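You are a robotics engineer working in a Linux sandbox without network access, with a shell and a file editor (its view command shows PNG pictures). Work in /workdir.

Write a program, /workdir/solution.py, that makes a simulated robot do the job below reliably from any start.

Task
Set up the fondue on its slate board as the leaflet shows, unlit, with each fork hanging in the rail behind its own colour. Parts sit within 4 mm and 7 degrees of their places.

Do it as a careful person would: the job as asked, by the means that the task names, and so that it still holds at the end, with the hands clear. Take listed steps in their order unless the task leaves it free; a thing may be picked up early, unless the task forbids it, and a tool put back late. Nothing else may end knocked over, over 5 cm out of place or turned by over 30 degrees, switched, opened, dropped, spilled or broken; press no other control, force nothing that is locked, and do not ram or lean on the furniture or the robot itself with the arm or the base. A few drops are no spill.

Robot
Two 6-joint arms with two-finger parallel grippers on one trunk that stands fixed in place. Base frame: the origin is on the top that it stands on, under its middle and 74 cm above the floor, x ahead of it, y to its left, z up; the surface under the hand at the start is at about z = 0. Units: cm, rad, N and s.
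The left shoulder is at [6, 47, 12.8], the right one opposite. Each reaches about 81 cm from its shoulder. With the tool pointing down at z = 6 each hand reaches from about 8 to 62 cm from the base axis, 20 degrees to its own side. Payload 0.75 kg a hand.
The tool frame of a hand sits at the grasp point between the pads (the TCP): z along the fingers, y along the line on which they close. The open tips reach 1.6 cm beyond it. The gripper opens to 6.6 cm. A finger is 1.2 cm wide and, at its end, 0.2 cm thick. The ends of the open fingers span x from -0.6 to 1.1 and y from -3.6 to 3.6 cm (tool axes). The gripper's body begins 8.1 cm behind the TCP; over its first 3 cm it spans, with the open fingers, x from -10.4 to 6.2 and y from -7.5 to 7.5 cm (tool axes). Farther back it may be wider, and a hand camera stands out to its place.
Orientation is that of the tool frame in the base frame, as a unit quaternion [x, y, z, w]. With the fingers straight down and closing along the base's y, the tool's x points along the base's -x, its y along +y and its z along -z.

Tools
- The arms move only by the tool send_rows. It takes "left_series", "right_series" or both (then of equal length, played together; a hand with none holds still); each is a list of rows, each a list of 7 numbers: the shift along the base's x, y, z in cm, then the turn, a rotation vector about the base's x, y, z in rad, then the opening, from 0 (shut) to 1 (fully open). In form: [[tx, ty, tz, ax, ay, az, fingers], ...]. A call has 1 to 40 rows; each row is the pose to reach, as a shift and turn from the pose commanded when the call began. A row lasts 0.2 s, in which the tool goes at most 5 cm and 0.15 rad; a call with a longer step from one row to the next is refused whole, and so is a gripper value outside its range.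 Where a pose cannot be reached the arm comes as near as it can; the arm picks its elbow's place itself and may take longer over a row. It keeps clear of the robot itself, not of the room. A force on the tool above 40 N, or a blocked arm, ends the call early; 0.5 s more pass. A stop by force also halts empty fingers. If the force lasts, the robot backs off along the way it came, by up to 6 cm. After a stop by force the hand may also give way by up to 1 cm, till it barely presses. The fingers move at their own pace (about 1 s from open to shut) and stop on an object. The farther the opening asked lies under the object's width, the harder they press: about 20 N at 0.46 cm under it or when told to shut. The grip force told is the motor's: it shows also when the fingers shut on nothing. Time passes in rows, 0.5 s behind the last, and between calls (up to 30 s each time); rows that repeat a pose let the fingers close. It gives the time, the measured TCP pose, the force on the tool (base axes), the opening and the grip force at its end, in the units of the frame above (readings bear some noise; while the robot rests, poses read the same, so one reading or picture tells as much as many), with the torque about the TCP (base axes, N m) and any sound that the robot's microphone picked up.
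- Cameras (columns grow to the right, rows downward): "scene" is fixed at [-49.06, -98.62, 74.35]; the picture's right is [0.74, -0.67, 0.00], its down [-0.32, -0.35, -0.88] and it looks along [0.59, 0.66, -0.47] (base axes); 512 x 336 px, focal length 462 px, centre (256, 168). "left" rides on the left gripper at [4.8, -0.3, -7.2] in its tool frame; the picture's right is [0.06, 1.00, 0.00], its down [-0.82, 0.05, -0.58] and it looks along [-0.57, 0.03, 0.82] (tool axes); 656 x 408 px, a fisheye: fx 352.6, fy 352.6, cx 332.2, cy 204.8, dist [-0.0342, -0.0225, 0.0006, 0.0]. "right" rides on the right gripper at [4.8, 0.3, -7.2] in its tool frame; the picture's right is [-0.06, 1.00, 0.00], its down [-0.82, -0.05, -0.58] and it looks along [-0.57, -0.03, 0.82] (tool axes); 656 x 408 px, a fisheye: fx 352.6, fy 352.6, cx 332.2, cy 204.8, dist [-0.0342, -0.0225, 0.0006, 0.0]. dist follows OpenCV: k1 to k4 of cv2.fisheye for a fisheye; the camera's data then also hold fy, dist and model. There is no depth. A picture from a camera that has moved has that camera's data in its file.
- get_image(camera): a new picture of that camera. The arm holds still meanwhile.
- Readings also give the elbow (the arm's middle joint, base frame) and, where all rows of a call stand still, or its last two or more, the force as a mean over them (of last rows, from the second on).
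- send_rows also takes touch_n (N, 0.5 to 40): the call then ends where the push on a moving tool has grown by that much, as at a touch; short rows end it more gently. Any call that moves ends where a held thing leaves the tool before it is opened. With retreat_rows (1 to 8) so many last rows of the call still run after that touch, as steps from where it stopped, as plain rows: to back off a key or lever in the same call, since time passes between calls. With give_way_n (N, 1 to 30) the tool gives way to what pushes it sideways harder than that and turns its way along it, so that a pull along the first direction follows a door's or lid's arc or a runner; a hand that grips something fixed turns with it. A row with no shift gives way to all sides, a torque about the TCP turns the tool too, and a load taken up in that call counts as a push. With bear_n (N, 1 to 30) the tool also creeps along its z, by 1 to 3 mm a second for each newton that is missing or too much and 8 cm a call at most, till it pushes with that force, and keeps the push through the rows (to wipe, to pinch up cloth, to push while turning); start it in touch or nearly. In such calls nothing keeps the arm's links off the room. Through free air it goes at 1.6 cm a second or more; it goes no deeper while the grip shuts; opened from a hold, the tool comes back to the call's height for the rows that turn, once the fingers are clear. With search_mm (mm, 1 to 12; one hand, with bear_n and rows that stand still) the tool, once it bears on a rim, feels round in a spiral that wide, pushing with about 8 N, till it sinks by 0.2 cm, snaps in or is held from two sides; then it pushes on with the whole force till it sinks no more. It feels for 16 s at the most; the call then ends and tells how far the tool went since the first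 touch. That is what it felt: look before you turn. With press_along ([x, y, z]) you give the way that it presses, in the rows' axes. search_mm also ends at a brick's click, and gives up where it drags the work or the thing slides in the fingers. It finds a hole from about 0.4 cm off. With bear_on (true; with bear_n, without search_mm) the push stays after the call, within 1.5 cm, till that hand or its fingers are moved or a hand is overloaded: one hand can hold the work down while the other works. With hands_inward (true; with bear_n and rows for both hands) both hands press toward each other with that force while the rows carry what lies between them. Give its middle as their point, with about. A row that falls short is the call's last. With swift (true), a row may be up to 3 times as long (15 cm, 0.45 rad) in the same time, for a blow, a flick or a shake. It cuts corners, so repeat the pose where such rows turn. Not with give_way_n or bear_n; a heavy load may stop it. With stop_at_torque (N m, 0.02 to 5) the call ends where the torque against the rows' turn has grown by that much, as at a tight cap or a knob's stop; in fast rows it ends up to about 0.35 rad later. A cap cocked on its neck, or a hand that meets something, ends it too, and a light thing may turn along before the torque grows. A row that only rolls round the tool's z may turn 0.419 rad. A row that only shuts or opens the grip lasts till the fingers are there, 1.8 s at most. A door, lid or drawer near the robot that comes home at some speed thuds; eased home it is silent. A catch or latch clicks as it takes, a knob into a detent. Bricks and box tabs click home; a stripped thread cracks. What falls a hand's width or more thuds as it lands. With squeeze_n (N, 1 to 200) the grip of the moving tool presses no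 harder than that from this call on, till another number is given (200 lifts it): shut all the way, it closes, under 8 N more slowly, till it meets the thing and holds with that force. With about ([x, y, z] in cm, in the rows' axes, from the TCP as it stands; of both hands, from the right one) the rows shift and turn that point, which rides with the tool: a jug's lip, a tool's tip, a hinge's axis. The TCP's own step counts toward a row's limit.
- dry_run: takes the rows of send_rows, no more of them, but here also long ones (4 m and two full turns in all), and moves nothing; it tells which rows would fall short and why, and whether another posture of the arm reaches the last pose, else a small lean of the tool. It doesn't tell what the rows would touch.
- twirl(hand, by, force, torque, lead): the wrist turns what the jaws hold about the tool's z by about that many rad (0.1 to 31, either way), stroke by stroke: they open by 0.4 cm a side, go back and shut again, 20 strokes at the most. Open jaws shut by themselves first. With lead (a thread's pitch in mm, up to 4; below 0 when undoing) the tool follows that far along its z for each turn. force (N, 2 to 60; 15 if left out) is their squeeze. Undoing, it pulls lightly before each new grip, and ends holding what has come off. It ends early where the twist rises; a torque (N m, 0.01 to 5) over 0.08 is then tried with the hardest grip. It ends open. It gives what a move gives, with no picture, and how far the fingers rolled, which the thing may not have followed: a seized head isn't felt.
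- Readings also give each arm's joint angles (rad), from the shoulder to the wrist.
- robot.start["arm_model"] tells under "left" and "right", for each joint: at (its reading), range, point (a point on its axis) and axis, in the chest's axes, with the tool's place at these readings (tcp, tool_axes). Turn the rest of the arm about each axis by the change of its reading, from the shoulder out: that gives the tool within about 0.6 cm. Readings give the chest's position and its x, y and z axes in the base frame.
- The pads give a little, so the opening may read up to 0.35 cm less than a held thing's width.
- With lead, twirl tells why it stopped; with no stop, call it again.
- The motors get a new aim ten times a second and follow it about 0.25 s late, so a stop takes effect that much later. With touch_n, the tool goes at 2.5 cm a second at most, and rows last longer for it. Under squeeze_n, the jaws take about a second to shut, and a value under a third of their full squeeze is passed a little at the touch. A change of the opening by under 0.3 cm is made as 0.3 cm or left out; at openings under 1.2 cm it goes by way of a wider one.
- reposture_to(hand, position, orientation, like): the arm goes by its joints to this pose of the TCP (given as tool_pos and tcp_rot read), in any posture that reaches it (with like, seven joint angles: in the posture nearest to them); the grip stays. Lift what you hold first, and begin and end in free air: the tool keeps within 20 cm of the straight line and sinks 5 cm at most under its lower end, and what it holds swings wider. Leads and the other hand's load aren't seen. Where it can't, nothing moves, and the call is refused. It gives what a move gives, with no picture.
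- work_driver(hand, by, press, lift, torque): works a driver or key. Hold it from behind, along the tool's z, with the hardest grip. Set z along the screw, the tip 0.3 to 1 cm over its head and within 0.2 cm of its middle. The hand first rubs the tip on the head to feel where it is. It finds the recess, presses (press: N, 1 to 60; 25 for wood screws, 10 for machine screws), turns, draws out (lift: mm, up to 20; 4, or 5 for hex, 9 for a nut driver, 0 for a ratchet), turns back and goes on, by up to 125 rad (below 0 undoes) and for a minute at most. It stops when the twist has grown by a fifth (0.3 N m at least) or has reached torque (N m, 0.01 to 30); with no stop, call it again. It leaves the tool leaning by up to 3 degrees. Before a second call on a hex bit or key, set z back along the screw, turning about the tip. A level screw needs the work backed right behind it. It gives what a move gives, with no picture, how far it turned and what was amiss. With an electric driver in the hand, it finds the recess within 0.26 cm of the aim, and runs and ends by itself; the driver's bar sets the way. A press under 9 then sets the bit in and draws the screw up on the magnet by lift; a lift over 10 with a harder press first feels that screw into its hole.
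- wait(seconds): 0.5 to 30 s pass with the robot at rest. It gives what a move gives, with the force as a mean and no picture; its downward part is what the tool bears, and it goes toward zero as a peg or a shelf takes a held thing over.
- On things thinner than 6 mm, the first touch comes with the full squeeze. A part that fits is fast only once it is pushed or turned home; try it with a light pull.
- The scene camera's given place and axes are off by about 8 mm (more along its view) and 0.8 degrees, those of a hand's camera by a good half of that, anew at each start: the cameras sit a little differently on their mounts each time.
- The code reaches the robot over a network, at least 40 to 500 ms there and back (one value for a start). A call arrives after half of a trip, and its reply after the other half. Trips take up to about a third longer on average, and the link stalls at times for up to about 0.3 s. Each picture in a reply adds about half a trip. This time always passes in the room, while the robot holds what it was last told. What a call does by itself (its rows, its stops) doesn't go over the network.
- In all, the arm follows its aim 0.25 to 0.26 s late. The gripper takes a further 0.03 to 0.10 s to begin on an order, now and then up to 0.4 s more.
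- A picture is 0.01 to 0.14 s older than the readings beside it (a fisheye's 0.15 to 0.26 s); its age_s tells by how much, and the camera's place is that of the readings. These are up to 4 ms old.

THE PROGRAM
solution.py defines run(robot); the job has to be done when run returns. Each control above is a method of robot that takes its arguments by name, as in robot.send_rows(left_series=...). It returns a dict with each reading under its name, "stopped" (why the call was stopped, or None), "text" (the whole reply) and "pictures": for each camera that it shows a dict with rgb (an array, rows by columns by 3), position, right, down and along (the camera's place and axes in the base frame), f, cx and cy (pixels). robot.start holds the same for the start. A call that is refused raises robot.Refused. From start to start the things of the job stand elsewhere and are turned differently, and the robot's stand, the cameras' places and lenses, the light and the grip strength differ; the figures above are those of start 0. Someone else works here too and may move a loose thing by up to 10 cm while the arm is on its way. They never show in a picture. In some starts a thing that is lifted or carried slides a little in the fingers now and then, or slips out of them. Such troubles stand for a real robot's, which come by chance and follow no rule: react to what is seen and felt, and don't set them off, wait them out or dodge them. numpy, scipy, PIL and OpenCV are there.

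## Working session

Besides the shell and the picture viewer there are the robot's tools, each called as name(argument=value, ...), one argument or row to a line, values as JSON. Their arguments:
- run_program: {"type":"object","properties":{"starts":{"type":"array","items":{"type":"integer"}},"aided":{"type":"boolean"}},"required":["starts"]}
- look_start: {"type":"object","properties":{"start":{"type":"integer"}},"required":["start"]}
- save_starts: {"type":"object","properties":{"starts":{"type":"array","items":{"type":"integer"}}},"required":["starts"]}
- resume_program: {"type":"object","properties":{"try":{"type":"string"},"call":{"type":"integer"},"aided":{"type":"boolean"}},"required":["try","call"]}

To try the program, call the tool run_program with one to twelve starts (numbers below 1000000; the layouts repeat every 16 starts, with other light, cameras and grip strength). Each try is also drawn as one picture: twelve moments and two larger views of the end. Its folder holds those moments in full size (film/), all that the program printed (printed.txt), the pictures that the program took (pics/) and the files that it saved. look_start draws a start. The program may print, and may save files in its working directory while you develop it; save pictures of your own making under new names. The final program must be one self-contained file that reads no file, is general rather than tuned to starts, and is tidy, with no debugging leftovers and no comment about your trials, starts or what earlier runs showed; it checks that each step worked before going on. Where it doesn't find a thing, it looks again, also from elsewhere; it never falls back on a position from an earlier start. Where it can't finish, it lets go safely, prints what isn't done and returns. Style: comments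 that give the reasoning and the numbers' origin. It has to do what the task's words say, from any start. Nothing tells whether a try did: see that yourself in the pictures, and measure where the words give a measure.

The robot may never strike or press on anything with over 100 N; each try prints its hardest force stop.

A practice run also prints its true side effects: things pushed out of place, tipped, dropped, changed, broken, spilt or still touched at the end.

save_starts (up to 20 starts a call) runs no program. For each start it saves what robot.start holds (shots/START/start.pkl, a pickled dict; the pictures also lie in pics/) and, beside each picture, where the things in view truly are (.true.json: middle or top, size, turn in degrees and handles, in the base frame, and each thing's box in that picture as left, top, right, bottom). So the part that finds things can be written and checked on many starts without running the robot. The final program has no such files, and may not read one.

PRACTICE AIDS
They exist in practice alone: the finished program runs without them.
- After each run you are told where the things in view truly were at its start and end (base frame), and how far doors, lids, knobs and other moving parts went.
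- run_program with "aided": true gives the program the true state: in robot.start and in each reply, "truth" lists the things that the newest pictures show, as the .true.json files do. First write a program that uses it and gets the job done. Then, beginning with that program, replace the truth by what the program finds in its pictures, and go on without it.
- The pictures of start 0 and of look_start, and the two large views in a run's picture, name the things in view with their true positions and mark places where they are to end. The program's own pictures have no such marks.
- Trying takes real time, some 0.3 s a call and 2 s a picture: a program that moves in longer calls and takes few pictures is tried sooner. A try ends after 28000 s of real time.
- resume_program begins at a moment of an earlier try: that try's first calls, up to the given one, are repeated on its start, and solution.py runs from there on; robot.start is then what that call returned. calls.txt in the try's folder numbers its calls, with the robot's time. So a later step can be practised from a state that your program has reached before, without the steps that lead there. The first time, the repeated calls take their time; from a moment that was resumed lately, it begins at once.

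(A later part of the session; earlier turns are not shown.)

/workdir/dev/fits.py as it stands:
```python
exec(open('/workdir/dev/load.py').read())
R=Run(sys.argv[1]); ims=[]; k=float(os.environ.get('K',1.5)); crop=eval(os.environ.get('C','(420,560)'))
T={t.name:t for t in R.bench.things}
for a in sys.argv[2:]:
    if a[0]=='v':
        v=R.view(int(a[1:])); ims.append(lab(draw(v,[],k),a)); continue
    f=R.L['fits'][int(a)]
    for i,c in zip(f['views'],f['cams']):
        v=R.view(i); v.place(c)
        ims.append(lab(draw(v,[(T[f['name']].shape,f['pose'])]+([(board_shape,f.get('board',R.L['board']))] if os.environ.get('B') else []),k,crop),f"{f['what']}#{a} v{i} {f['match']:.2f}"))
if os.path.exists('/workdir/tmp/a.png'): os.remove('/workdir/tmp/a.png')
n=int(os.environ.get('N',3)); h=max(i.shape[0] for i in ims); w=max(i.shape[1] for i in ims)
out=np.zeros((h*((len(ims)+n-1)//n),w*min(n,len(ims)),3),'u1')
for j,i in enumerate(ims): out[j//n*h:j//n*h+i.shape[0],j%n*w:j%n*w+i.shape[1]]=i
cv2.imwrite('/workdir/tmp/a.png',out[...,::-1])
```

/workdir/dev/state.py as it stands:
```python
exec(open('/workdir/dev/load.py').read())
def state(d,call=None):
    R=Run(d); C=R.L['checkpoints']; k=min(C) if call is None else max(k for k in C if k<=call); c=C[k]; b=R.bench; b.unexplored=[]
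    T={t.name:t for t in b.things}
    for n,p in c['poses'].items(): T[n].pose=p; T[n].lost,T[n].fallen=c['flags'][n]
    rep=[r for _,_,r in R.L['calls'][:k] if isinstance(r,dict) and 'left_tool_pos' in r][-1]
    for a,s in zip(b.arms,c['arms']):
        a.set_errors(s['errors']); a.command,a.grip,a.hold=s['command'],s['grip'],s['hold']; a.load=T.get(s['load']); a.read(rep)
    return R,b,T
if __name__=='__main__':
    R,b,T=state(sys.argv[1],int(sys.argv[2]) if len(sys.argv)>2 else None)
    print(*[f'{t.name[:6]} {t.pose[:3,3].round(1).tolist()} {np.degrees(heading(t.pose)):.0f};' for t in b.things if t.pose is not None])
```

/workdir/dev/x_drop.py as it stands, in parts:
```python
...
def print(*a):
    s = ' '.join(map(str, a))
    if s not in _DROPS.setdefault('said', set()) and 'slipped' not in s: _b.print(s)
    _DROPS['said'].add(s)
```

run_program(
  starts=[107,208,109,300,301,302,303,304,305,306,307,308],
)

```text
start 107: the program ran to its end; ended at 1251 s after 1007 calls; force stops 0; side effects: none; picture: runs/035_start107/film.png
truly, at the start (base frame, cm): fondue board middle [37.2, 2.0, 6.3], turned -92.0 degrees; burner holder middle [13.4, 17.6, 1.1], turned 117.0 degrees; fuel tin middle [17.1, -0.3, 1.6], turned 175.0 degrees; flame regulator middle [10.3, -15.6, 0.9], turned -91.0 degrees; pot stand middle [21.9, 29.7, 3.5], turned -96.0 degrees; fondue pot middle [46.1, 33.2, 3.6], turned 156.0 degrees; splash guard middle [22.9, 50.9, 1.1], turned -141.0 degrees; fondue fork middle [30.7, -31.0, 1.8], turned -120.0 degrees; fondue fork middle [37.0, -20.1, 1.8], turned -120.0 degrees; fondue fork middle [26.5, -38.3, 1.8], turned -120.0 degrees; fondue fork middle [34.9, -23.7, 1.8], turned -120.0 degrees; fondue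 fork middle [28.6, -34.6, 1.8], turned -120.0 degrees; fondue fork middle [32.8, -27.4, 1.8], turned -120.0 degrees; fork rest middle [32.9, -29.8, 0.8], turned -120.0 degrees; leaflet middle [63.5, -21.1, 13.3], turned -80.0 degrees
truly, at the end (base frame, cm): fondue board middle [37.2, 2.0, 6.3], turned -92.0 degrees; burner holder middle [35.0, 2.1, 2.5], turned 41.0 degrees; fuel tin middle [35.0, 2.0, 3.4], turned 178.0 degrees; flame regulator middle [32.3, 2.2, 5.0], turned 178.0 degrees; pot stand middle [35.0, 2.0, 4.9], turned 148.0 degrees; fondue pot middle [34.9, 2.0, 11.3], turned 88.0 degrees; splash guard middle [34.8, 2.0, 15.2], turned 22.0 degrees; fondue fork middle [46.0, 11.7, 11.3], turned -92.0 degrees; fondue fork middle [45.8, 7.7, 11.3], turned -92.0 degrees; fondue fork middle [45.6, 3.7, 11.3], turned -92.0 degrees; fondue fork middle [45.5, -0.3, 11.3], turned -92.0 degrees; fondue fork middle [45.4, -4.3, 11.3], turned -92.0 degrees; fondue fork middle [45.3, -8.3, 11.3], turned -92.0 degrees; fork rest middle [32.9, -29.8, 0.8], turned -120.0 degrees
The fondue is set up.

start 208: the program ran to its end; ended at 1286 s after 1010 calls; force stops 0; side effects: none; picture: runs/035_start208/film.png
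truly, at the start (base frame, cm): fondue board middle [41.3, 3.6, 6.3], turned -89.0 degrees; burner holder middle [13.3, 4.3, 1.1], turned -38.0 degrees; fuel tin middle [25.7, 3.4, 1.6], turned 113.0 degrees; flame regulator middle [22.5, -9.7, 0.9], turned -116.0 degrees; pot stand middle [36.6, 27.4, 3.5], turned -95.0 degrees; fondue pot middle [54.8, 33.8, 3.6], turned -109.0 degrees; splash guard middle [27.8, 49.7, 1.1], turned 148.0 degrees; fondue fork middle [34.3, -33.7, 1.8], turned -89.0 degrees; fondue fork middle [34.0, -21.1, 1.8], turned -89.0 degrees; fondue fork middle [34.5, -42.1, 1.8], turned -89.0 degrees; fondue fork middle [34.1, -25.3, 1.8], turned -89.0 degrees; fondue fork middle [34.4, -37.9, 1.8], turned -89.0 degrees; fondue fork middle [34.2, -29.5, 1.8], turned -89.0 degrees; fork rest middle [35.6, -31.5, 0.8], turned -89.0 degrees; leaflet middle [70.8, -31.1, 13.3], turned -83.0 degrees
truly, at the end (base frame, cm): fondue board middle [41.3, 3.6, 6.3], turned -89.0 degrees; burner holder middle [39.1, 3.5, 2.5], turned 24.0 degrees; fuel tin middle [39.1, 3.5, 3.4], turned 90.0 degrees; flame regulator middle [36.4, 3.5, 5.0], turned -178.0 degrees; pot stand middle [39.1, 3.5, 4.9], turned 151.0 degrees; fondue pot middle [39.2, 3.4, 11.3], turned -89.0 degrees; splash guard middle [39.2, 3.4, 15.2], turned -49.0 degrees; fondue fork middle [49.5, 13.8, 11.3], turned -89.0 degrees; fondue fork middle [49.6, 9.7, 11.3], turned -89.0 degrees; fondue fork middle [49.6, 5.7, 11.3], turned -88.0 degrees; fondue fork middle [49.7, 1.7, 11.3], turned -88.0 degrees; fondue fork middle [49.8, -2.3, 11.3], turned -88.0 degrees; fondue fork middle [49.9, -6.3, 11.3], turned -88.0 degrees; fork rest middle [35.6, -31.5, 0.8], turned -89.0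 degrees
The fondue is set up.

start 109: the program ran to its end; ended at 1426 s after 986 calls; force stops 0; side effects: none; picture: runs/035_start109/film.png
truly, at the start (base frame, cm): fondue board middle [46.8, -1.2, 6.3], turned -174.0 degrees; burner holder middle [25.0, -3.7, 1.1], turned -98.0 degrees; fuel tin middle [21.1, 18.6, 1.6], turned 103.0 degrees; flame regulator middle [14.2, 3.0, 0.9], turned -110.0 degrees; pot stand middle [33.9, 21.9, 3.5], turned 119.0 degrees; fondue pot middle [52.9, 22.9, 3.6], turned -65.0 degrees; splash guard middle [28.2, 40.0, 1.1], turned 103.0 degrees; fondue fork middle [26.5, -33.0, 1.8], turned -84.0 degrees; fondue fork middle [25.3, -20.4, 1.8], turned -84.0 degrees; fondue fork middle [27.3, -41.3, 1.8], turned -84.0 degrees; fondue fork middle [25.7, -24.6, 1.8], turned -84.0 degrees; fondue fork middle [26.9, -37.2, 1.8], turned -84.0 degrees; fondue fork middle [26.1, -28.8, 1.8], turned -84.0 degrees; fork rest middle [27.6, -30.8, 0.8], turned -84.0 degrees; leaflet middle [57.3, -40.1, 13.3], turned -90.0 degrees
truly, at the end (base frame, cm): fondue board middle [46.8, -1.2, 6.3], turned -174.0 degrees; burner holder middle [46.5, 1.1, 2.5], turned -61.0 degrees; flame regulator middle [46.3, 3.6, 5.0], turned 96.0 degrees; pot stand middle [46.5, 1.0, 4.9], turned 66.0 degrees; fondue pot middle [46.4, 1.0, 11.3], turned 7.0 degrees; splash guard middle [46.4, 0.9, 15.2], turned -28.0 degrees; fondue fork middle [57.6, -8.4, 11.3], turned 7.0 degrees; fondue fork middle [53.7, -8.9, 11.3], turned 6.0 degrees; fondue fork middle [49.6, -9.3, 11.3], turned 6.0 degrees; fondue fork middle [45.7, -9.8, 11.3], turned 6.0 degrees; fondue fork middle [41.7, -10.2, 11.3], turned 6.0 degrees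; fondue fork middle [37.7, -10.7, 11.3], turned 6.0 degrees; fork rest middle [27.5, -30.7, 0.8], turned -85.0 degrees; leaflet middle [57.3, -40.1, 13.3], turned -90.0 degrees
The fondue is set up.

start 300: the program ran to its end; ended at 1269 s after 825 calls; force stops 0; side effects: none; picture: runs/035_start300/film.png
truly, at the start (base frame, cm): fondue board middle [36.9, -9.4, 6.3], turned -91.0 degrees; burner holder middle [14.3, -3.6, 1.1], turned -102.0 degrees; fuel tin middle [17.7, -13.5, 1.6], turned 103.0 degrees; flame regulator middle [16.8, -23.3, 0.9], turned -10.0 degrees; pot stand middle [24.7, 14.4, 3.5], turned -97.0 degrees; fondue pot middle [43.1, 18.5, 3.6], turned -1.0 degrees; splash guard middle [33.0, 39.7, 1.1], turned -42.0 degrees; fondue fork middle [33.0, -43.7, 1.8], turned -82.0 degrees; fondue fork middle [31.2, -31.2, 1.8], turned -82.0 degrees; fondue fork middle [34.2, -52.0, 1.8], turned -82.0 degrees; fondue fork middle [31.8, -35.4, 1.8], turned -82.0 degrees; fondue fork middle [33.6, -47.9, 1.8], turned -82.0 degrees; fondue fork middle [32.4, -39.5, 1.8], turned -82.0 degrees; fork rest middle [34.0, -41.4, 0.8], turned -82.0 degrees; leaflet middle [64.4, -39.7, 13.3], turned -102.0 degrees
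truly, at the end (base frame, cm): fondue board middle [36.9, -9.4, 6.3], turned -91.0 degrees; burner holder middle [34.7, -9.3, 2.5], turned 92.0 degrees; fuel tin middle [34.7, -9.3, 3.4], turned -178.0 degrees; flame regulator middle [32.2, -9.4, 5.0], turned 180.0 degrees; pot stand middle [34.7, -9.4, 4.9], turned -91.0 degrees; fondue pot middle [34.8, -9.5, 11.3], turned -91.0 degrees; splash guard middle [34.8, -9.5, 15.2], turned 4.0 degrees; fondue fork middle [45.4, 0.5, 11.3], turned -91.0 degrees; fondue fork middle [45.3, -3.5, 11.3], turned -90.0 degrees; fondue fork middle [45.4, -7.5, 11.3], turned -91.0 degrees; fondue fork middle [45.3, -11.5, 11.3], turned -91.0 degrees; fondue fork middle [45.2, -15.5, 11.3], turned -91.0 degrees; fondue fork middle [45.2, -19.4, 11.3], turned -91.0 degrees; fork rest middle [34.0, -41.4, 0.8], turned -82.0 degrees; leaflet middle [64.4, -39.7, 13.3], turned -102.0 degrees
The fondue is set up.

start 301: the program ran to its end; ended at 1390 s after 1081 calls; force stops 0; side effects: none; picture: runs/035_start301/film.png
truly, at the start (base frame, cm): fondue board middle [46.8, -1.2, 6.3], turned -174.0 degrees; burner holder middle [25.0, -3.7, 1.1], turned -98.0 degrees; fuel tin middle [21.1, 18.6, 1.6], turned 103.0 degrees; flame regulator middle [14.2, 3.0, 0.9], turned -110.0 degrees; pot stand middle [33.9, 21.9, 3.5], turned 119.0 degrees; fondue pot middle [52.9, 22.9, 3.6], turned -65.0 degrees; splash guard middle [28.2, 40.0, 1.1], turned 103.0 degrees; fondue fork middle [26.5, -33.0, 1.8], turned -84.0 degrees; fondue fork middle [25.3, -20.4, 1.8], turned -84.0 degrees; fondue fork middle [27.3, -41.3, 1.8], turned -84.0 degrees; fondue fork middle [25.7, -24.6, 1.8], turned -84.0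 degrees; fondue fork middle [26.9, -37.2, 1.8], turned -84.0 degrees; fondue fork middle [26.1, -28.8, 1.8], turned -84.0 degrees; fork rest middle [27.6, -30.8, 0.8], turned -84.0 degrees; leaflet middle [57.3, -40.1, 13.3], turned -90.0 degrees
truly, at the end (base frame, cm): fondue board middle [46.8, -1.2, 6.3], turned -174.0 degrees; burner holder middle [46.5, 1.0, 2.5], turned -77.0 degrees; flame regulator middle [46.3, 3.7, 5.0], turned 96.0 degrees; pot stand middle [46.6, 1.1, 4.9], turned 66.0 degrees; fondue pot middle [46.6, 1.1, 11.3], turned 7.0 degrees; splash guard middle [46.6, 1.1, 15.2], turned -27.0 degrees; fondue fork middle [57.6, -8.5, 11.3], turned 7.0 degrees; fondue fork middle [53.6, -8.9, 11.3], turned 7.0 degrees; fondue fork middle [49.6, -9.3, 11.3], turned 7.0 degrees; fondue fork middle [45.7, -9.8, 11.3], turned 7.0 degrees; fondue fork middle [41.8, -10.1, 11.3], turned 6.0 degrees; fondue fork middle [37.8, -10.6, 11.3], turned 7.0 degrees; fork rest middle [27.6, -30.8, 0.8], turned -84.0 degrees; leaflet middle [57.3, -40.1, 13.3], turned -90.0 degrees
The fondue is set up.

start 302: the program ran to its end; ended at 1348 s after 910 calls; force stops 0; side effects: none; picture: runs/035_start302/film.png
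truly, at the start (base frame, cm): fondue board middle [41.4, -1.5, 6.3], turned -94.0 degrees; burner holder middle [14.7, -12.8, 1.1], turned 95.0 degrees; fuel tin middle [25.6, -0.9, 1.6], turned -95.0 degrees; flame regulator middle [16.0, -1.4, 0.9], turned -109.0 degrees; pot stand middle [18.2, 18.7, 3.5], turned 27.0 degrees; fondue pot middle [49.9, 29.4, 3.6], turned 20.0 degrees; splash guard middle [28.1, 41.1, 1.1], turned -48.0 degrees; fondue fork middle [28.7, -37.2, 1.8], turned -106.0 degrees; fondue fork middle [32.1, -25.1, 1.8], turned -106.0 degrees; fondue fork middle [26.4, -45.3, 1.8], turned -106.0 degrees; fondue fork middle [30.9, -29.1, 1.8], turned -106.0 degrees; fondue fork middle [27.5, -41.2, 1.8], turned -106.0 degrees; fondue fork middle [29.8, -33.2, 1.8], turned -106.0 degrees; fork rest middle [30.5, -35.5, 0.8], turned -106.0 degrees; leaflet middle [67.4, -35.3, 13.3], turned -86.0 degrees
truly, at the end (base frame, cm): fondue board middle [41.4, -1.5, 6.3], turned -94.0 degrees; burner holder middle [39.2, -1.4, 2.5], turned -14.0 degrees; fuel tin middle [39.2, -1.4, 3.4], turned -120.0 degrees; flame regulator middle [36.5, -1.3, 5.0], turned 177.0 degrees; pot stand middle [39.2, -1.4, 4.9], turned -94.0 degrees; fondue pot middle [39.1, -1.3, 11.3], turned -94.0 degrees; splash guard middle [39.1, -1.2, 15.2], turned 157.0 degrees; fondue fork middle [50.3, 7.9, 11.3], turned -94.0 degrees; fondue fork middle [50.1, 4.0, 11.3], turned -94.0 degrees; fondue fork middle [49.8, -0.1, 11.3], turned -94.0 degrees; fondue fork middle [49.6, -4.0, 11.3], turned -94.0 degrees; fondue fork middle [49.4, -8.0, 11.3], turned -94.0 degrees; fondue fork middle [49.1, -12.0, 11.3], turned -94.0 degrees; fork rest middle [30.5, -35.5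, 0.8], turned -106.0 degrees
The fondue is set up.

start 303: the program ran to its end; ended at 1254 s after 914 calls; force stops 0; side effects: none; picture: runs/035_start303/film.png
truly, at the start (base frame, cm): fondue board middle [44.0, 4.1, 6.3], turned 177.0 degrees; burner holder middle [16.4, 11.1, 1.1], turned 20.0 degrees; fuel tin middle [21.0, -0.3, 1.6], turned 24.0 degrees; flame regulator middle [37.3, -13.0, 0.9], turned 8.0 degrees; pot stand middle [26.7, 25.0, 3.5], turned -89.0 degrees; fondue pot middle [47.8, 31.6, 3.6], turned -151.0 degrees; splash guard middle [26.9, 45.3, 1.1], turned 72.0 degrees; fondue fork middle [31.5, -33.4, 1.8], turned -85.0 degrees; fondue fork middle [30.5, -20.9, 1.8], turned -85.0 degrees; fondue fork middle [32.2, -41.8, 1.8], turned -85.0 degrees; fondue fork middle [30.8, -25.0, 1.8], turned -85.0 degrees; fondue fork middle [31.9, -37.6, 1.8], turned -85.0 degrees; fondue fork middle [31.2, -29.2, 1.8], turned -85.0 degrees; fork rest middle [32.7, -31.2, 0.8], turned -85.0 degrees; leaflet middle [58.9, -31.5, 13.3], turned -98.0 degrees
truly, at the end (base frame, cm): fondue board middle [44.0, 4.1, 6.3], turned 177.0 degrees; burner holder middle [44.0, 6.3, 2.5], turned 151.0 degrees; fuel tin middle [44.1, 6.3, 3.4], turned 40.0 degrees; flame regulator middle [44.3, 8.8, 5.0], turned 87.0 degrees; pot stand middle [44.1, 6.3, 4.9], turned 57.0 degrees; fondue pot middle [44.1, 6.4, 11.3], turned 177.0 degrees; splash guard middle [44.2, 6.4, 15.2], turned -95.0 degrees; fondue fork middle [53.6, -4.8, 11.3], turned -3.0 degrees; fondue fork middle [49.5, -4.7, 11.3], turned -3.0 degrees; fondue fork middle [45.5, -4.5, 11.3], turned -3.0 degrees; fondue fork middle [41.5, -4.2, 11.3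], turned -3.0 degrees; fondue fork middle [37.5, -4.0, 11.3], turned -3.0 degrees; fondue fork middle [33.6, -3.8, 11.3], turned -3.0 degrees; fork rest middle [32.7, -31.2, 0.8], turned -85.0 degrees; leaflet middle [58.9, -31.5, 13.3], turned -98.0 degrees
The fondue is set up.

start 304: the program ran to its end; ended at 1368 s after 990 calls; force stops 0; side effects: none; picture: runs/035_start304/film.png
truly, at the start (base frame, cm): fondue board middle [41.3, 3.6, 6.3], turned -89.0 degrees; burner holder middle [13.3, 4.3, 1.1], turned -38.0 degrees; fuel tin middle [25.7, 3.4, 1.6], turned 113.0 degrees; flame regulator middle [22.5, -9.7, 0.9], turned -116.0 degrees; pot stand middle [36.6, 27.4, 3.5], turned -95.0 degrees; fondue pot middle [54.8, 33.8, 3.6], turned -109.0 degrees; splash guard middle [27.8, 49.7, 1.1], turned 148.0 degrees; fondue fork middle [34.3, -33.7, 1.8], turned -89.0 degrees; fondue fork middle [34.0, -21.1, 1.8], turned -89.0 degrees; fondue fork middle [34.5, -42.1, 1.8], turned -89.0 degrees; fondue fork middle [34.1, -25.3, 1.8], turned -89.0 degrees; fondue fork middle [34.4, -37.9, 1.8], turned -89.0 degrees; fondue fork middle [34.2, -29.5, 1.8], turned -89.0 degrees; fork rest middle [35.6, -31.5, 0.8], turned -89.0 degrees; leaflet middle [70.8, -31.2, 13.3], turned -83.0 degrees
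truly, at the end (base frame, cm): fondue board middle [41.3, 3.6, 6.3], turned -89.0 degrees; burner holder middle [39.1, 3.4, 2.5], turned 23.0 degrees; fuel tin middle [39.1, 3.5, 3.4], turned -180.0 degrees; flame regulator middle [36.5, 3.5, 5.0], turned -179.0 degrees; pot stand middle [39.0, 3.5, 4.9], turned 151.0 degrees; fondue pot middle [39.0, 3.6, 11.3], turned -89.0 degrees; splash guard middle [38.9, 3.6, 15.2], turned -49.0 degrees; fondue fork middle [49.5, 13.7, 11.3], turned -89.0 degrees; fondue fork middle [49.6, 9.8, 11.3], turned -89.0 degrees; fondue fork middle [49.7, 5.7, 11.3], turned -88.0 degrees; fondue fork middle [49.7, 1.7, 11.3], turned -88.0 degrees; fondue fork middle [49.8, -2.3, 11.3], turned -88.0 degrees; fondue fork middle [49.9, -6.2, 11.3], turned -88.0 degrees; fork rest middle [35.6, -31.5, 0.8], turned -89.0 degrees
The fondue is set up.

start 305: the program ran to its end; ended at 1458 s after 999 calls; force stops 0; side effects: none; picture: runs/035_start305/film.png
truly, at the start (base frame, cm): fondue board middle [42.3, -3.1, 6.3], turned -92.0 degrees; burner holder middle [23.7, -11.4, 1.1], turned 31.0 degrees; fuel tin middle [13.2, -13.9, 1.6], turned 177.0 degrees; flame regulator middle [11.4, 5.8, 0.9], turned 110.0 degrees; pot stand middle [22.0, 24.5, 3.5], turned 67.0 degrees; fondue pot middle [43.5, 24.6, 3.6], turned 143.0 degrees; splash guard middle [30.2, 47.4, 1.1], turned -4.0 degrees; fondue fork middle [32.5, -37.6, 1.8], turned -87.0 degrees; fondue fork middle [31.7, -25.0, 1.8], turned -87.0 degrees; fondue fork middle [33.0, -46.0, 1.8], turned -87.0 degrees; fondue fork middle [32.0, -29.2, 1.8], turned -87.0 degrees; fondue fork middle [32.7, -41.8, 1.8], turned -87.0 degrees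; fondue fork middle [32.2, -33.4, 1.8], turned -87.0 degrees; fork rest middle [33.7, -35.4, 0.8], turned -87.0 degrees
truly, at the end (base frame, cm): fondue board middle [42.3, -3.1, 6.3], turned -92.0 degrees; burner holder middle [40.1, -3.1, 2.5], turned 104.0 degrees; fuel tin middle [40.1, -3.0, 3.4], turned -119.0 degrees; flame regulator middle [37.5, -3.0, 5.0], turned 178.0 degrees; pot stand middle [40.1, -3.0, 4.9], turned -92.0 degrees; fondue pot middle [40.0, -3.1, 11.3], turned 88.0 degrees; splash guard middle [40.0, -3.1, 15.2], turned -176.0 degrees; fondue fork middle [51.0, 6.7, 11.3], turned -92.0 degrees; fondue fork middle [50.8, 2.6, 11.3], turned -91.0 degrees; fondue fork middle [50.8, -1.4, 11.3], turned -91.0 degrees; fondue fork middle [50.7, -5.4, 11.3], turned -91.0 degrees; fondue fork middle [50.5, -9.4, 11.3], turned -91.0 degrees; fondue fork middle [50.4, -13.4, 11.3], turned -91.0 degrees; fork rest middle [33.7, -35.4, 0.8], turned -87.0 degrees
Setback: the fondue pot has slipped out.
The fondue is set up.

start 306: the program ran to its end; ended at 1479 s after 1109 calls; force stops 0; side effects: none; picture: runs/035_start306/film.png
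truly, at the start (base frame, cm): fondue board middle [48.4, -1.3, 6.3], turned -2.0 degrees; burner holder middle [34.4, 19.1, 1.1], turned -102.0 degrees; fuel tin middle [17.4, 8.6, 1.6], turned -6.0 degrees; flame regulator middle [23.5, -9.4, 0.9], turned -25.0 degrees; pot stand middle [18.4, 23.1, 3.5], turned 166.0 degrees; fondue pot middle [47.9, 31.5, 3.6], turned -176.0 degrees; splash guard middle [27.5, 41.3, 1.1], turned -133.0 degrees; fondue fork middle [28.3, -37.8, 1.8], turned -68.0 degrees; fondue fork middle [23.5, -26.1, 1.8], turned -68.0 degrees; fondue fork middle [31.5, -45.6, 1.8], turned -68.0 degrees; fondue fork middle [25.1, -30.0, 1.8], turned -68.0 degrees; fondue fork middle [29.9, -41.7, 1.8], turned -68.0 degrees; fondue fork middle [26.7, -33.9, 1.8], turned -68.0 degrees; fork rest middle [28.7, -35.3, 0.8], turned -68.0 degrees; leaflet middle [60.9, -39.1, 13.3], turned -82.0 degrees
truly, at the end (base frame, cm): fondue board middle [48.4, -1.3, 6.3], turned -2.0 degrees; burner holder middle [48.2, -3.5, 2.5], turned -103.0 degrees; flame regulator middle [48.1, -6.2, 5.0], turned -92.0 degrees; pot stand middle [48.3, -3.5, 4.9], turned 119.0 degrees; fondue pot middle [48.2, -3.5, 11.3], turned 179.0 degrees; splash guard middle [48.2, -3.6, 15.2], turned 134.0 degrees; fondue fork middle [38.6, 7.4, 11.3], turned -1.0 degrees; fondue fork middle [42.6, 7.3, 11.3], turned -2.0 degrees; fondue fork middle [46.5, 7.2, 11.3], turned -2.0 degrees; fondue fork middle [50.5, 7.0, 11.3], turned -2.0 degrees; fondue fork middle [54.5, 6.9, 11.3], turned -2.0 degrees; fondue fork middle [58.6, 6.8, 11.3], turned -2.0 degrees; fork rest middle [28.7, -35.3, 0.8], turned -68.0 degrees; leaflet middle [60.9, -39.1, 13.3], turned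 -82.0 degrees
Setback: the left arm finds no free way.
Setback: the left arm finds no free way.
The fondue is set up.

start 307: the program ran to its end; ended at 1527 s after 1217 calls; force stops 0; side effects: none; picture: runs/035_start307/film.png
truly, at the start (base frame, cm): fondue board middle [36.2, 0.8, 6.3], turned -95.0 degrees; burner holder middle [32.3, 22.3, 1.1], turned 112.0 degrees; fuel tin middle [12.9, 11.4, 1.6], turned -114.0 degrees; flame regulator middle [15.5, -2.5, 0.9], turned -112.0 degrees; pot stand middle [10.2, 27.4, 3.5], turned -143.0 degrees; fondue pot middle [53.4, 31.0, 3.6], turned 46.0 degrees; splash guard middle [29.9, 42.5, 1.1], turned 99.0 degrees; fondue fork middle [36.9, -32.8, 1.8], turned -90.0 degrees; fondue fork middle [36.9, -20.2, 1.8], turned -90.0 degrees; fondue fork middle [36.9, -41.2, 1.8], turned -90.0 degrees; fondue fork middle [36.9, -24.4, 1.8], turned -90.0 degrees; fondue fork middle [36.9, -37.0, 1.8], turned -90.0 degrees; fondue fork middle [36.9, -28.6, 1.8], turned -90.0 degrees; fork rest middle [38.2, -30.7, 0.8], turned -90.0 degrees; leaflet middle [65.0, -31.6, 13.3], turned -85.0 degrees
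truly, at the end (base frame, cm): fondue board middle [44.3, 3.5, 6.3], turned -97.0 degrees; burner holder middle [42.1, 3.8, 2.5], turned 46.0 degrees; fuel tin middle [42.1, 3.8, 3.4], turned 19.0 degrees; flame regulator middle [39.5, 4.0, 5.0], turned 173.0 degrees; pot stand middle [42.1, 3.8, 4.9], turned 144.0 degrees; fondue pot middle [42.1, 3.7, 11.3], turned -97.0 degrees; splash guard middle [42.1, 3.6, 15.2], turned -73.0 degrees; fondue fork middle [53.9, 12.4, 11.3], turned -97.0 degrees; fondue fork middle [53.4, 8.4, 11.3], turned -97.0 degrees; fondue fork middle [52.8, 4.5, 11.3], turned -98.0 degrees; fondue fork middle [52.4, 0.6, 11.3], turned -97.0 degrees; fondue fork middle [51.9, -3.4, 11.3], turned -97.0 degrees; fondue fork middle [51.5, -7.4, 11.3], turned -97.0 degrees; fork rest middle [38.2, -30.7, 0.8], turned -90.0 degrees
Setback: the yellow fork is not where it was.
The fondue is set up.

start 308: the program ran to its end; ended at 1193 s after 921 calls; force stops 0; side effects: none; picture: runs/035_start308/film.png
truly, at the start (base frame, cm): fondue board middle [41.5, -10.5, 6.3], turned -91.0 degrees; burner holder middle [19.6, -1.9, 1.1], turned -173.0 degrees; fuel tin middle [18.5, 11.6, 1.6], turned -99.0 degrees; flame regulator middle [18.7, -22.6, 0.9], turned -68.0 degrees; pot stand middle [29.5, 13.5, 3.5], turned -85.0 degrees; fondue pot middle [53.6, 22.5, 3.6], turned 152.0 degrees; splash guard middle [23.4, 29.8, 1.1], turned -12.0 degrees; fondue fork middle [41.5, -46.5, 1.8], turned -73.0 degrees; fondue fork middle [37.9, -34.4, 1.8], turned -73.0 degrees; fondue fork middle [43.9, -54.5, 1.8], turned -73.0 degrees; fondue fork middle [39.1, -38.4, 1.8], turned -73.0 degrees; fondue fork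 middle [42.7, -50.5, 1.8], turned -73.0 degrees; fondue fork middle [40.3, -42.5, 1.8], turned -73.0 degrees; fork rest middle [42.2, -44.1, 0.8], turned -73.0 degrees; leaflet middle [67.3, -36.4, 13.3], turned -90.0 degrees
truly, at the end (base frame, cm): fondue board middle [41.5, -10.5, 6.3], turned -91.0 degrees; burner holder middle [39.3, -10.5, 2.5], turned -144.0 degrees; fuel tin middle [39.4, -10.5, 3.4], turned -166.0 degrees; flame regulator middle [36.7, -10.5, 5.0], turned 179.0 degrees; pot stand middle [39.4, -10.5, 4.9], turned -91.0 degrees; fondue pot middle [39.4, -10.5, 11.3], turned 89.0 degrees; splash guard middle [39.3, -10.5, 15.2], turned -105.0 degrees; fondue fork middle [50.1, -0.6, 11.3], turned -90.0 degrees; fondue fork middle [50.1, -4.6, 11.3], turned -90.0 degrees; fondue fork middle [50.0, -8.6, 11.3], turned -90.0 degrees; fondue fork middle [49.9, -12.6, 11.3], turned -91.0 degrees; fondue fork middle [49.9, -16.6, 11.3], turned -90.0 degrees; fondue fork middle [49.9, -20.6, 11.3], turned -90.0 degrees; fork rest middle [42.2, -44.1, 0.8], turned -73.0 degrees
Setback: the fuel tin has slipped out.
The fondue is set up.
```

```bash
cd /workdir && export OMP_NUM_THREADS=1 && ls runs/035_start306 && grep -n -B7 -A4 "TROUBLE" runs/035_start306/notes.txt | grep -v " lower " | cut -c1-170; python3 - <<'EOF'
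import pickle,glob,numpy as np,collections
W=collections.defaultdict(list)
for d in sorted(glob.glob('runs/035_*')):
    L=pickle.load(open(d+'/log.pkl','rb'))
    for i,f in enumerate(L['fits']):
        n='fork' if 'fork' in f['name'] and 'rest' not in f['name'] and 'white' not in f['name'] else f['name']
        W[f['what'].split()[0],n].append((round(f['credit'] if f['credit'] is not None else f['match'],2),d[-3:],i))
for k in sorted(W):
    v=sorted(W[k]); print(k,len(v),'med',v[len(v)//2][0],*[f'{a}@{b}#{c}' for a,b,c in v[:3]])
EOF
grep -c lowered runs/035_*/notes.txt | tr '\n' ' '; grep -h STOP runs/035_*/notes.txt | cut -c1-300
```

```text
calls.txt
film
film.png
log.pkl
notes.txt
pics
printed.txt
solution.py
385-[879 v106 1120s]   placed [0.0, 0.0, -0.01, 0.06, -0.05, 0.0] 
386-[879 v106 1120s] MOVE pot stand left 2.912 tilt 30.0 0.0 [-0.0, -2.2, 1.4]
387-[885 v107 1132s]   confirm#66 141 0.93 0.93 turn [0.0, -0.0, 0.0] nose [-0.03, 0.06, -0.02]
388-[890 v108 1136s]   confirm#67 125 0.94 0.94 turn [0.0, -0.0, -0.0] nose [0.04, 0.05, 0.01]
389-[894 v108 1140s]   at grip [-0.001, -0.006, 0.006] [0.056, 0.036, 0.026] 0.268
390-[895 v108 1142s]   closed 1.61 [-0.001, -0.002, 0.006] [-0.046, 0.033, 0.076]
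391-[898 v108 1144s]   lifted 1.61 [-0.003, 0.001, -0.005] [-0.088, -0.065, -0.029] -0.798
392:[898 v108 1144s] TROUBLE the left arm finds no free way
393:[898 v108 1144s] TROUBLE the left arm finds no free way
('confirm', 'burner holder') 26 med 0.95 0.87@304#49 0.89@305#45 0.89@308#38
('confirm', 'flame regulator') 28 med 0.98 0.92@303#57 0.92@305#52 0.94@300#50
('confirm', 'fondue pot') 28 med 0.92 0.71@306#73 0.72@305#67 0.72@308#57
('confirm', 'fork') 155 med 0.95 0.29@307#22 0.78@308#22 0.79@307#14
('confirm', 'fuel tin') 26 med 0.98 0.9@107#54 0.91@301#64 0.91@302#46
('confirm', 'pot stand') 26 med 0.94 0.7@306#70 0.79@306#69 0.89@301#72
('confirm', 'splash guard') 24 med 1.0 0.91@300#63 0.95@300#64 0.98@306#82
('confirm', 'white fork') 26 med 0.99 0.96@304#41 0.96@308#30 0.96@308#31
('hold', 'burner holder') 12 med 0.93 0.87@305#46 0.88@307#56 0.88@308#40
('hold', 'flame regulator') 13 med 0.92 0.75@304#59 0.82@300#51 0.86@107#60
('hold', 'fondue pot') 22 med 0.77 0.65@307#74 0.71@304#67 0.74@107#68
('hold', 'fork') 81 med 0.84 0.67@301#43 0.7@208#20 0.7@304#24
('hold', 'fuel tin') 13 med 0.91 0.83@306#60 0.86@300#47 0.87@301#66
('hold', 'pot stand') 14 med 0.89 0.82@301#74 0.85@306#71 0.86@304#63
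('hold', 'splash guard') 15 med 0.87 0.79@107#74 0.83@109#79 0.84@208#75
('hold', 'white fork') 14 med 0.86 0.78@305#37 0.8@304#42 0.82@306#29
('inspect', 'burner holder') 12 med 0.94 0.91@300#44 0.92@109#58 0.93@307#57
('inspect', 'flame regulator') 14 med 0.89 0.15@305#55 0.24@305#56 0.78@303#60
('inspect', 'fondue pot') 18 med 0.74 0.66@301#80 0.66@307#82 0.7@304#70
('inspect', 'fork') 92 med 0.88 0.51@303#28 0.59@303#33 0.65@301#40
('inspect', 'fuel tin') 12 med 0.9 0.84@307#62 0.85@300#48 0.87@303#53
('inspect', 'pot stand') 12 med 0.85 0.72@306#72 0.77@301#75 0.78@109#71
('inspect', 'splash guard') 12 med 0.93 0.89@107#76 0.91@301#87 0.91@305#79
('inspect', 'white fork') 14 med 0.94 0.85@305#39 0.9@208#47 0.9@306#33
('register', 'board') 45 med 0.56 0.0@109#21 0.0@208#27 0.0@301#21
('register', 'fondue pot') 1 med 0.76 0.76@109#78
('search', 'burner holder') 14 med 0.93 0.77@107#13 0.77@107#14 0.85@304#13
('search', 'flame regulator') 14 med 0.93 0.87@302#11 0.87@305#57 0.88@305#11
('search', 'fondue pot') 13 med 0.84 0.73@305#69 0.82@301#4 0.82@304#4
('search', 'fork') 62 med 0.87 0.46@307#23 0.66@308#6 0.74@208#5
('search', 'fork rest') 12 med 0.73 0.66@306#0 0.68@302#0 0.69@208#0
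('search', 'fuel tin') 13 med 0.98 0.95@305#2 0.97@107#2 0.97@302#2
('search', 'leaflet') 12 med 0.93 0.87@308#1 0.88@107#1 0.89@304#1
('search', 'pot stand') 13 med 0.96 0.95@109#3 0.95@301#3 0.96@302#3
('search', 'splash guard') 12 med 0.97 0.92@308#12 0.93@306#12 0.94@107#12
('search', 'white fork') 12 med 0.96 0.89@308#9 0.9@109#9 0.93@208#9
runs/035_start107/notes.txt:14 runs/035_start109/notes.txt:15 runs/035_start208/notes.txt:15 runs/035_start300/notes.txt:13 runs/035_start301/notes.txt:15 runs/035_start302/notes.txt:14 runs/035_start303/notes.txt:13 runs/035_start304/notes.txt:15 runs/035_start305/notes.txt:14 runs/035_start306/notes.txt:17 runs/035_start307/notes.txt:18 runs/035_start308/notes.txt:14 [877 v109 1250s] STOP stopped in row 12 (left hand): the held thing left the tool; the commanded pose is now the measured one t: 1250.2 | left_tool_pos: [40.75, 20.33, 18.94] | left_tcp_rot: [0.084, 0.972, -0.002, 0.22] | left_wrist_force: [-1.6, 1.9, -1.5] | left_torque: [0.02, -0.11, -0.04] | left
[592 v72 759s] STOP stopped in row 6 (right hand): the held thing left the tool; the commanded pose is now the measured one t: 758.7 | left_tool_pos: [26.27, 46.68, 30.66] | left_tcp_rot: [-0.004, 1.0, 0.007, 0.008] | left_wrist_force: [-0.1, 1.1, -1.5] | left_torque: [-0.03, -0.23, 0.01] | left_gri
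```

```bash
cd /workdir && export OMP_NUM_THREADS=1 && sed -n 392,430p runs/035_start306/notes.txt | grep -v " lower " | cut -c1-170; echo; grep -n -B3 -A8 "#55 " runs/035_start305/notes.txt | grep -v " lower " | cut -c1-170; echo; grep -n -A12 "#22 " runs/035_start307/notes.txt | grep -v " lower " | cut -c1-170; python3 dev/resume.py runs/035_start306 | tail -c 400; python3 dev/state.py runs/035_start306 898
```

```text
[898 v108 1144s] TROUBLE the left arm finds no free way
[898 v108 1144s] TROUBLE the left arm finds no free way
[914 v108 1176s]   placed [0.0, -0.0, -0.01, 0.04, -0.06, -0.09] 
[914 v108 1176s]     view 2314 1.12 [0, 0, 0, 0, 0, 0, 0] 27.0 1.1 -150.0 2.0
[917 v109 1180s]     view 2314 1.195 [0, 0, 0, 0, 0, 0, 0] 27.0 1.1 135.0 0.2
[920 v110 1187s]     view 2314 1.808 [0, 0, 0, 0, 0, 0, 0] 27.0 1.1 90.0 -0.7
[923 v111 1191s]   search pot stand#68 331 0.96 0.96 turn [0.0, -0.0, 0.03] nose [-0.02, -0.08, 0.08]
[923 v111 1191s] MOVE pot stand right 2.988 tilt 42.0 0.0 [-0.0, -2.2, 1.4]
[930 v112 1219s]   confirm#69 122 0.79 0.79 turn [0.0, 0.0, -0.0] nose [-0.04, -0.04, 0.03]
[934 v113 1223s]   confirm#70 104 0.7 0.7 turn [-0.0, 0.0, -0.0] nose [0.02, -0.03, -0.02]
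[938 v113 1226s]   at grip [0.001, 0.001, -0.001] [-0.015, 0.02, -0.042] 0.556
[939 v113 1228s]   closed 1.68 [-0.003, 0.0, -0.004] [-0.017, -0.069, -0.086]
[942 v113 1231s]   lifted 1.66 [0.003, -0.003, 0.001] [-0.028, -0.092, 0.264] -2.713
[947 v113 1242s]     view 633 2.651 [0, 0, 0, 0, 0, 0, 0, 1, 1] 29.0 0.75 150.0 1.1
[950 v114 1248s]     view 633 2.767 [0, 0, 0, 0, 0, 0, 1, 0, 0] 29.0 1.05 90.0 2.1
[953 v115 1252s]   hold#71 312 0.85  turn [-0.03, -0.04, -0.0] nose [0.31, -0.25, -0.22]
[962 v115 1261s]   lowered 0.081 0.081 
[972 v117 1270s]     free 0.728 [0.0, -0.01, -0.01, 0.06, -0.04, -0.05] home 0.724 2
[972 v117 1270s]   inspect#72 283 0.72  turn [0.0, 0.0, -0.0] nose [-0.03, -0.07, -0.08]
[972 v117 1270s]   placed [0.0, -0.0, -0.0, -0.0, -0.05, -0.0] 
[972 v117 1270s] MOVE fondue pot left 3.755 tilt 42.0 0.0 [-0.0, -2.2, 7.7]
[979 v118 1285s]   confirm#73 135 0.71 0.71 turn [0.0, -0.0, -0.01] nose [0.15, 0.2, 0.1]
[984 v119 1289s]   confirm#74 115 0.77 0.77 turn [-0.0, 0.0, -0.05] nose [-0.15, -0.17, 0.03]

305-[716 v86 1005s]   lowered 0.161 0.161 
306-[726 v88 1015s]     free 0.201 [0.02, -0.0, -0.09, -0.12, 0.03, 0.28] home 0.146 2
307:[726 v88 1015s]   inspect#55 316 0.15  turn [0.0, 0.0, -0.05] nose [-0.06, 0.03, -0.16]
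308-[726 v88 1015s]     view 895 1.281 [0, 0, 0, 0, 0, 0, 0, 0, 0] 20.0 0.75 -90.0 1.9
309-[729 v89 1020s]     view 895 1.643 [0, 0, 0, 0, 0, 0, 0, 0, 0] 25.0 0.75 -150.0 0.8
310-[733 v90 1029s]     free 0.238 [0.06, -0.01, -0.05, 0.41, 0.05, -0.28] home 0.157 2
311-[733 v90 1029s]   inspect#56 328 0.24  turn [-0.06, 0.01, -0.0] nose [-0.37, -0.04, -0.28]
312-[733 v90 1029s]   placed [0.06, -0.01, -0.05, 0.41, 0.05, -0.28] 
313-[734 v90 1034s]     view 1090 1.096 [0, 0, 0, 0, 0, 0, 0] 27.0 1.1 -150.0 1.3
314-[737 v91 1038s]     view 1090 1.147 [0, 0, 0, 0, 0, 0, 0] 27.0 1.1 -75.0 1.9
315-[740 v92 1042s]     view 1090 1.804 [0, 0, 0, 0, 0, 0, 0] 27.0 1.1 165.0 1.9

76:[248 v45 344s]   confirm#22 78 0.29 0.29 turn [0.0, 0.0, 0.09] nose [0.85, -0.4, -0.0]
77-[248 v45 344s] TROUBLE the yellow fork is not where it was
78-[248 v45 344s]     view 2444 1.126 [0, 0, 0, 0, 0, 0, 0] 27.0 1.1 135.0 -1.6
79-[251 v46 348s]     view 2444 1.171 [0, 0, 0, 0, 0, 0, 0] 27.0 1.1 -135.0 0.5
80-[255 v47 356s]   search yellow fork#23 165 0.46 0.46 turn [0.0, -0.0, 2.72] nose [-4.03, -5.85, -0.01]
81-[293 v59 399s]   search yellow fork#24 228 0.74 0.74 turn [-0.0, 0.0, -0.03] nose [3.46, -90.89, 1.2]
82-[293 v59 399s] MOVE yellow fork right 7.002 tilt 80.0 0.0 [6.0, 8.4, 12.8]
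83-[298 v60 410s]   confirm#25 66 0.95 0.95 turn [-0.0, -0.0, 0.02] nose [-0.38, -0.03, 0.01]
84-[302 v61 414s]   confirm#26 74 0.93 0.93 turn [0.0, -0.0, -0.0] nose [-0.01, -0.07, 0.01]
85-[306 v61 417s]   at grip [-0.0, 0.001, 0.005] [-0.02, 0.047, 0.052] 0.912
86-[307 v61 419s]   closed 1.12 [-0.001, -0.003, -0.001] [0.051, 0.008, 0.201]
87-[310 v61 422s]   lifted 1.12 [0.001, 0.001, 0.001] [-0.049, 0.007, -0.065] -0.628
88-[313 v61 430s]     view 265 1.833 [0, 0, 0, 0, 0, 0, 0, 0] 27.0 0.55 120.0 0.2
{90: [], 157: [], 228: [], 291: [], 396: [], 460: [], 528: [], 619: [], 682: [], 717: [], 778: [], 832: [], 879: [], 898: ['pot stand'], 914: [], 972: [], 1060: []}
board [48.6, -1.0, 0.0] -1; fork r [29.2, -35.2, 0.0] 113; leafle [51.9, -40.1, -0.0] -81; red fo [38.7, 7.6, 12.8] 179; yellow [42.7, 7.6, 12.8] 179; green  [46.7, 7.5, 12.8] 179; blue f [50.7, 7.4, 12.8] 179; white  [54.7, 7.3, 12.8] 179; purple [58.7, 7.3, 12.8] 179; burner [48.5, -3.2, 1.4] -76; fuel t [48.6, -3.2, 1.8] 29; flame  [48.5, -3.2, 4.1] -92; pot st [18.6, 23.2, 3.5] 47; fondue [47.9, 31.8, -0.0] 4; splash [27.4, 41.4, 0.0] -0;
```

```bash
cd /workdir && export OMP_NUM_THREADS=1 && sed -n 1,77p runs/035_start307/notes.txt | grep -v " lower \| view \|at grip\|closed\|lifted" | cut -c1-170; echo; sed -n 290,335p runs/035_start305/notes.txt | grep -v " lower \| view " | cut -c1-170; python3 - <<'EOF'
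import pickle,numpy as np
L=pickle.load(open('/workdir/runs/035_start307/log.pkl','rb'))
for i,f in enumerate(L['fits'][:26]):
    if f['name']=='yellow fork': print(i,f['what'],f['pose'][:3,3].round(1),f['credit'],f['match'],f['count'],f['views'])
EOF
```

```text
[72 v20 122s] calib [0, 1, 2, 3, 4, 19, 20, 21, 22, 22, 23, 24, 26, 27, 27, 30, 31, 31] [5] 0.518 [35.698, 0.566, -1.67, 8.076, 2.725, -0.03] [-0.001, -0.0, 0.002, 0.015,
[109 v32 162s] MOVE red fork right 5.988 tilt 90.0 0.0 [6.0, 8.4, 12.8]
[114 v33 186s]   confirm#14 68 0.79 0.79 turn [-0.0, -0.0, 0.02] nose [-0.19, -0.16, 0.01]
[118 v34 189s]   confirm#15 70 0.99 0.99 turn [-0.0, -0.0, -0.02] nose [0.0, 0.3, -0.0]
[137 v36 219s]   hold#16 198 0.86  turn [0.01, 0.0, 0.0] nose [0.07, -0.01, 0.06]
[162 v36 240s]   lowered -0.013 -0.013 
[172 v38 248s]     free 0.955 [0.0, -0.0, 0.0, -0.01, -0.04, -0.05] home 0.949 2
[172 v38 248s]   inspect#17 156 0.95  turn [-0.0, 0.0, -0.0] nose [0.03, 0.0, 0.01]
[172 v38 248s]   placed [0.0, 0.0, 0.0, 0.0, -0.03, -0.0] 
[172 v38 248s] MOVE red fork left 2.188 tilt 90.0 0.0 [-10.0, 8.4, 12.8]
[179 v39 265s]   confirm#18 62 0.9 0.9 turn [0.01, -0.0, 0.0] nose [0.07, 0.05, -0.04]
[183 v40 268s]   confirm#19 58 0.97 0.97 turn [-0.0, -0.01, -0.0] nose [0.09, -0.03, 0.04]
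[208 v42 300s]   hold#20 205 0.79  turn [-0.02, 0.01, -0.0] nose [-0.21, -0.06, -0.09]
[230 v42 318s]   lowered 0.018 0.018 
[240 v44 326s]     free 0.942 [0.0, 0.0, 0.0, -0.02, -0.1, -0.07] home 0.938 2
[240 v44 326s]   inspect#21 144 0.94  turn [0.0, 0.0, 0.0] nose [0.02, -0.07, -0.02]
[240 v44 326s]   placed [0.0, -0.0, 0.0, -0.03, -0.09, -0.0] 
[240 v44 326s] MOVE yellow fork left 4.046 tilt 90.0 0.0 [-6.0, 8.4, 12.8]
[248 v45 344s]   confirm#22 78 0.29 0.29 turn [0.0, 0.0, 0.09] nose [0.85, -0.4, -0.0]
[248 v45 344s] TROUBLE the yellow fork is not where it was

[677 v82 946s]   placed [0.0, 0.0, 0.0, -0.02, -0.05, 0.0] 
[677 v82 946s] MOVE flame regulator left 1.909 tilt 24.0 0.0 [0.0, -2.2, 4.1]
[683 v83 959s]   confirm#52 156 0.92 0.92 turn [0.0, -0.0, 0.02] nose [0.07, -0.0, -0.06]
[690 v84 966s]   confirm#53 163 0.99 0.99 turn [-0.0, -0.0, 0.0] nose [0.01, -0.05, -0.04]
[694 v84 970s]   at grip [0.001, -0.0, 0.002] [-0.025, -0.014, -0.005] 0.34
[695 v84 972s]   closed 5.8 [0.003, 0.002, -0.003] [-0.076, 0.066, -0.022]
[698 v84 975s]   lifted 5.8 [-0.005, 0.002, 0.004] [-0.0, 0.016, 0.005] -0.833
[709 v86 997s]   hold#54 288 0.94  turn [0.02, -0.01, -0.0] nose [0.04, 0.0, -0.04]
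[716 v86 1005s]   lowered 0.161 0.161 
[726 v88 1015s]     free 0.201 [0.02, -0.0, -0.09, -0.12, 0.03, 0.28] home 0.146 2
[726 v88 1015s]   inspect#55 316 0.15  turn [0.0, 0.0, -0.05] nose [-0.06, 0.03, -0.16]
[733 v90 1029s]     free 0.238 [0.06, -0.01, -0.05, 0.41, 0.05, -0.28] home 0.157 2
[733 v90 1029s]   inspect#56 328 0.24  turn [-0.06, 0.01, -0.0] nose [-0.37, -0.04, -0.28]
[733 v90 1029s]   placed [0.06, -0.01, -0.05, 0.41, 0.05, -0.28] 
[743 v93 1047s]   search flame regulator#57 492 0.9 0.87 turn [-0.39, -0.52, 0.47] nose [-3.51, 2.15, -0.49]
[743 v93 1047s] MOVE flame regulator right 1.803 tilt 18.0 0.0 [0.0, -2.2, 4.1]
[748 v94 1068s]   confirm#58 164 0.96 0.96 turn [0.0, 0.0, -0.0] nose [-0.0, 0.11, 0.02]
[752 v95 1071s]   confirm#59 164 0.99 0.99 turn [-0.0, 0.0, 0.0] nose [-0.02, 0.02, -0.03]
[756 v95 1076s]   at grip [-0.001, -0.0, -0.002] [0.094, -0.063, -0.011] 0.349
[757 v95 1078s]   closed 5.79 [-0.001, 0.006, -0.001] [-0.074, -0.105, 0.008]
[760 v95 1081s]   lifted 5.79 [-0.003, 0.001, 0.002] [-0.077, -0.025, -0.052] -1.331
[770 v97 1099s]   hold#60 281 0.89  turn [-0.01, 0.01, 0.0] nose [0.01, -0.05, -0.12]
[783 v97 1112s]   lowered -0.073 -0.073 
[793 v99 1122s]     free 0.925 [-0.01, 0.01, 0.0, 0.03, 0.05, -0.0] home 0.918 2
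[793 v99 1122s]   inspect#61 328 0.92  turn [0.0, -0.0, 0.0] nose [-0.05, -0.01, 0.07]
6 search yellow fork [34.6 70.6  0.6] 0.81875 0.81875 160 [25, 24]
22 confirm [35.4 71.1  0.6] 0.2948717948717949 0.2948717948717949 78 [45]
23 search yellow fork [11.6 68.8  0.6] 0.46060606060606063 0.46060606060606063 165 [47, 46]
24 search yellow fork [ 38.  -20.6   1.8] 0.7368421052631579 0.7368421052631579 228 [56, 54]
25 confirm [ 37.7 -20.4   1.8] 0.9545454545454546 0.9545454545454546 66 [60]
```

```bash
cd /workdir && export OMP_NUM_THREADS=1 && K=1.0 C='(656,408)' N=2 python3 dev/fits.py runs/035_start307 6 22 && cp tmp/a.png tmp/b.png && K=1.0 C='(420,408)' N=3 python3 dev/fits.py runs/035_start305 54 55 56
```

```text
(no output)
```

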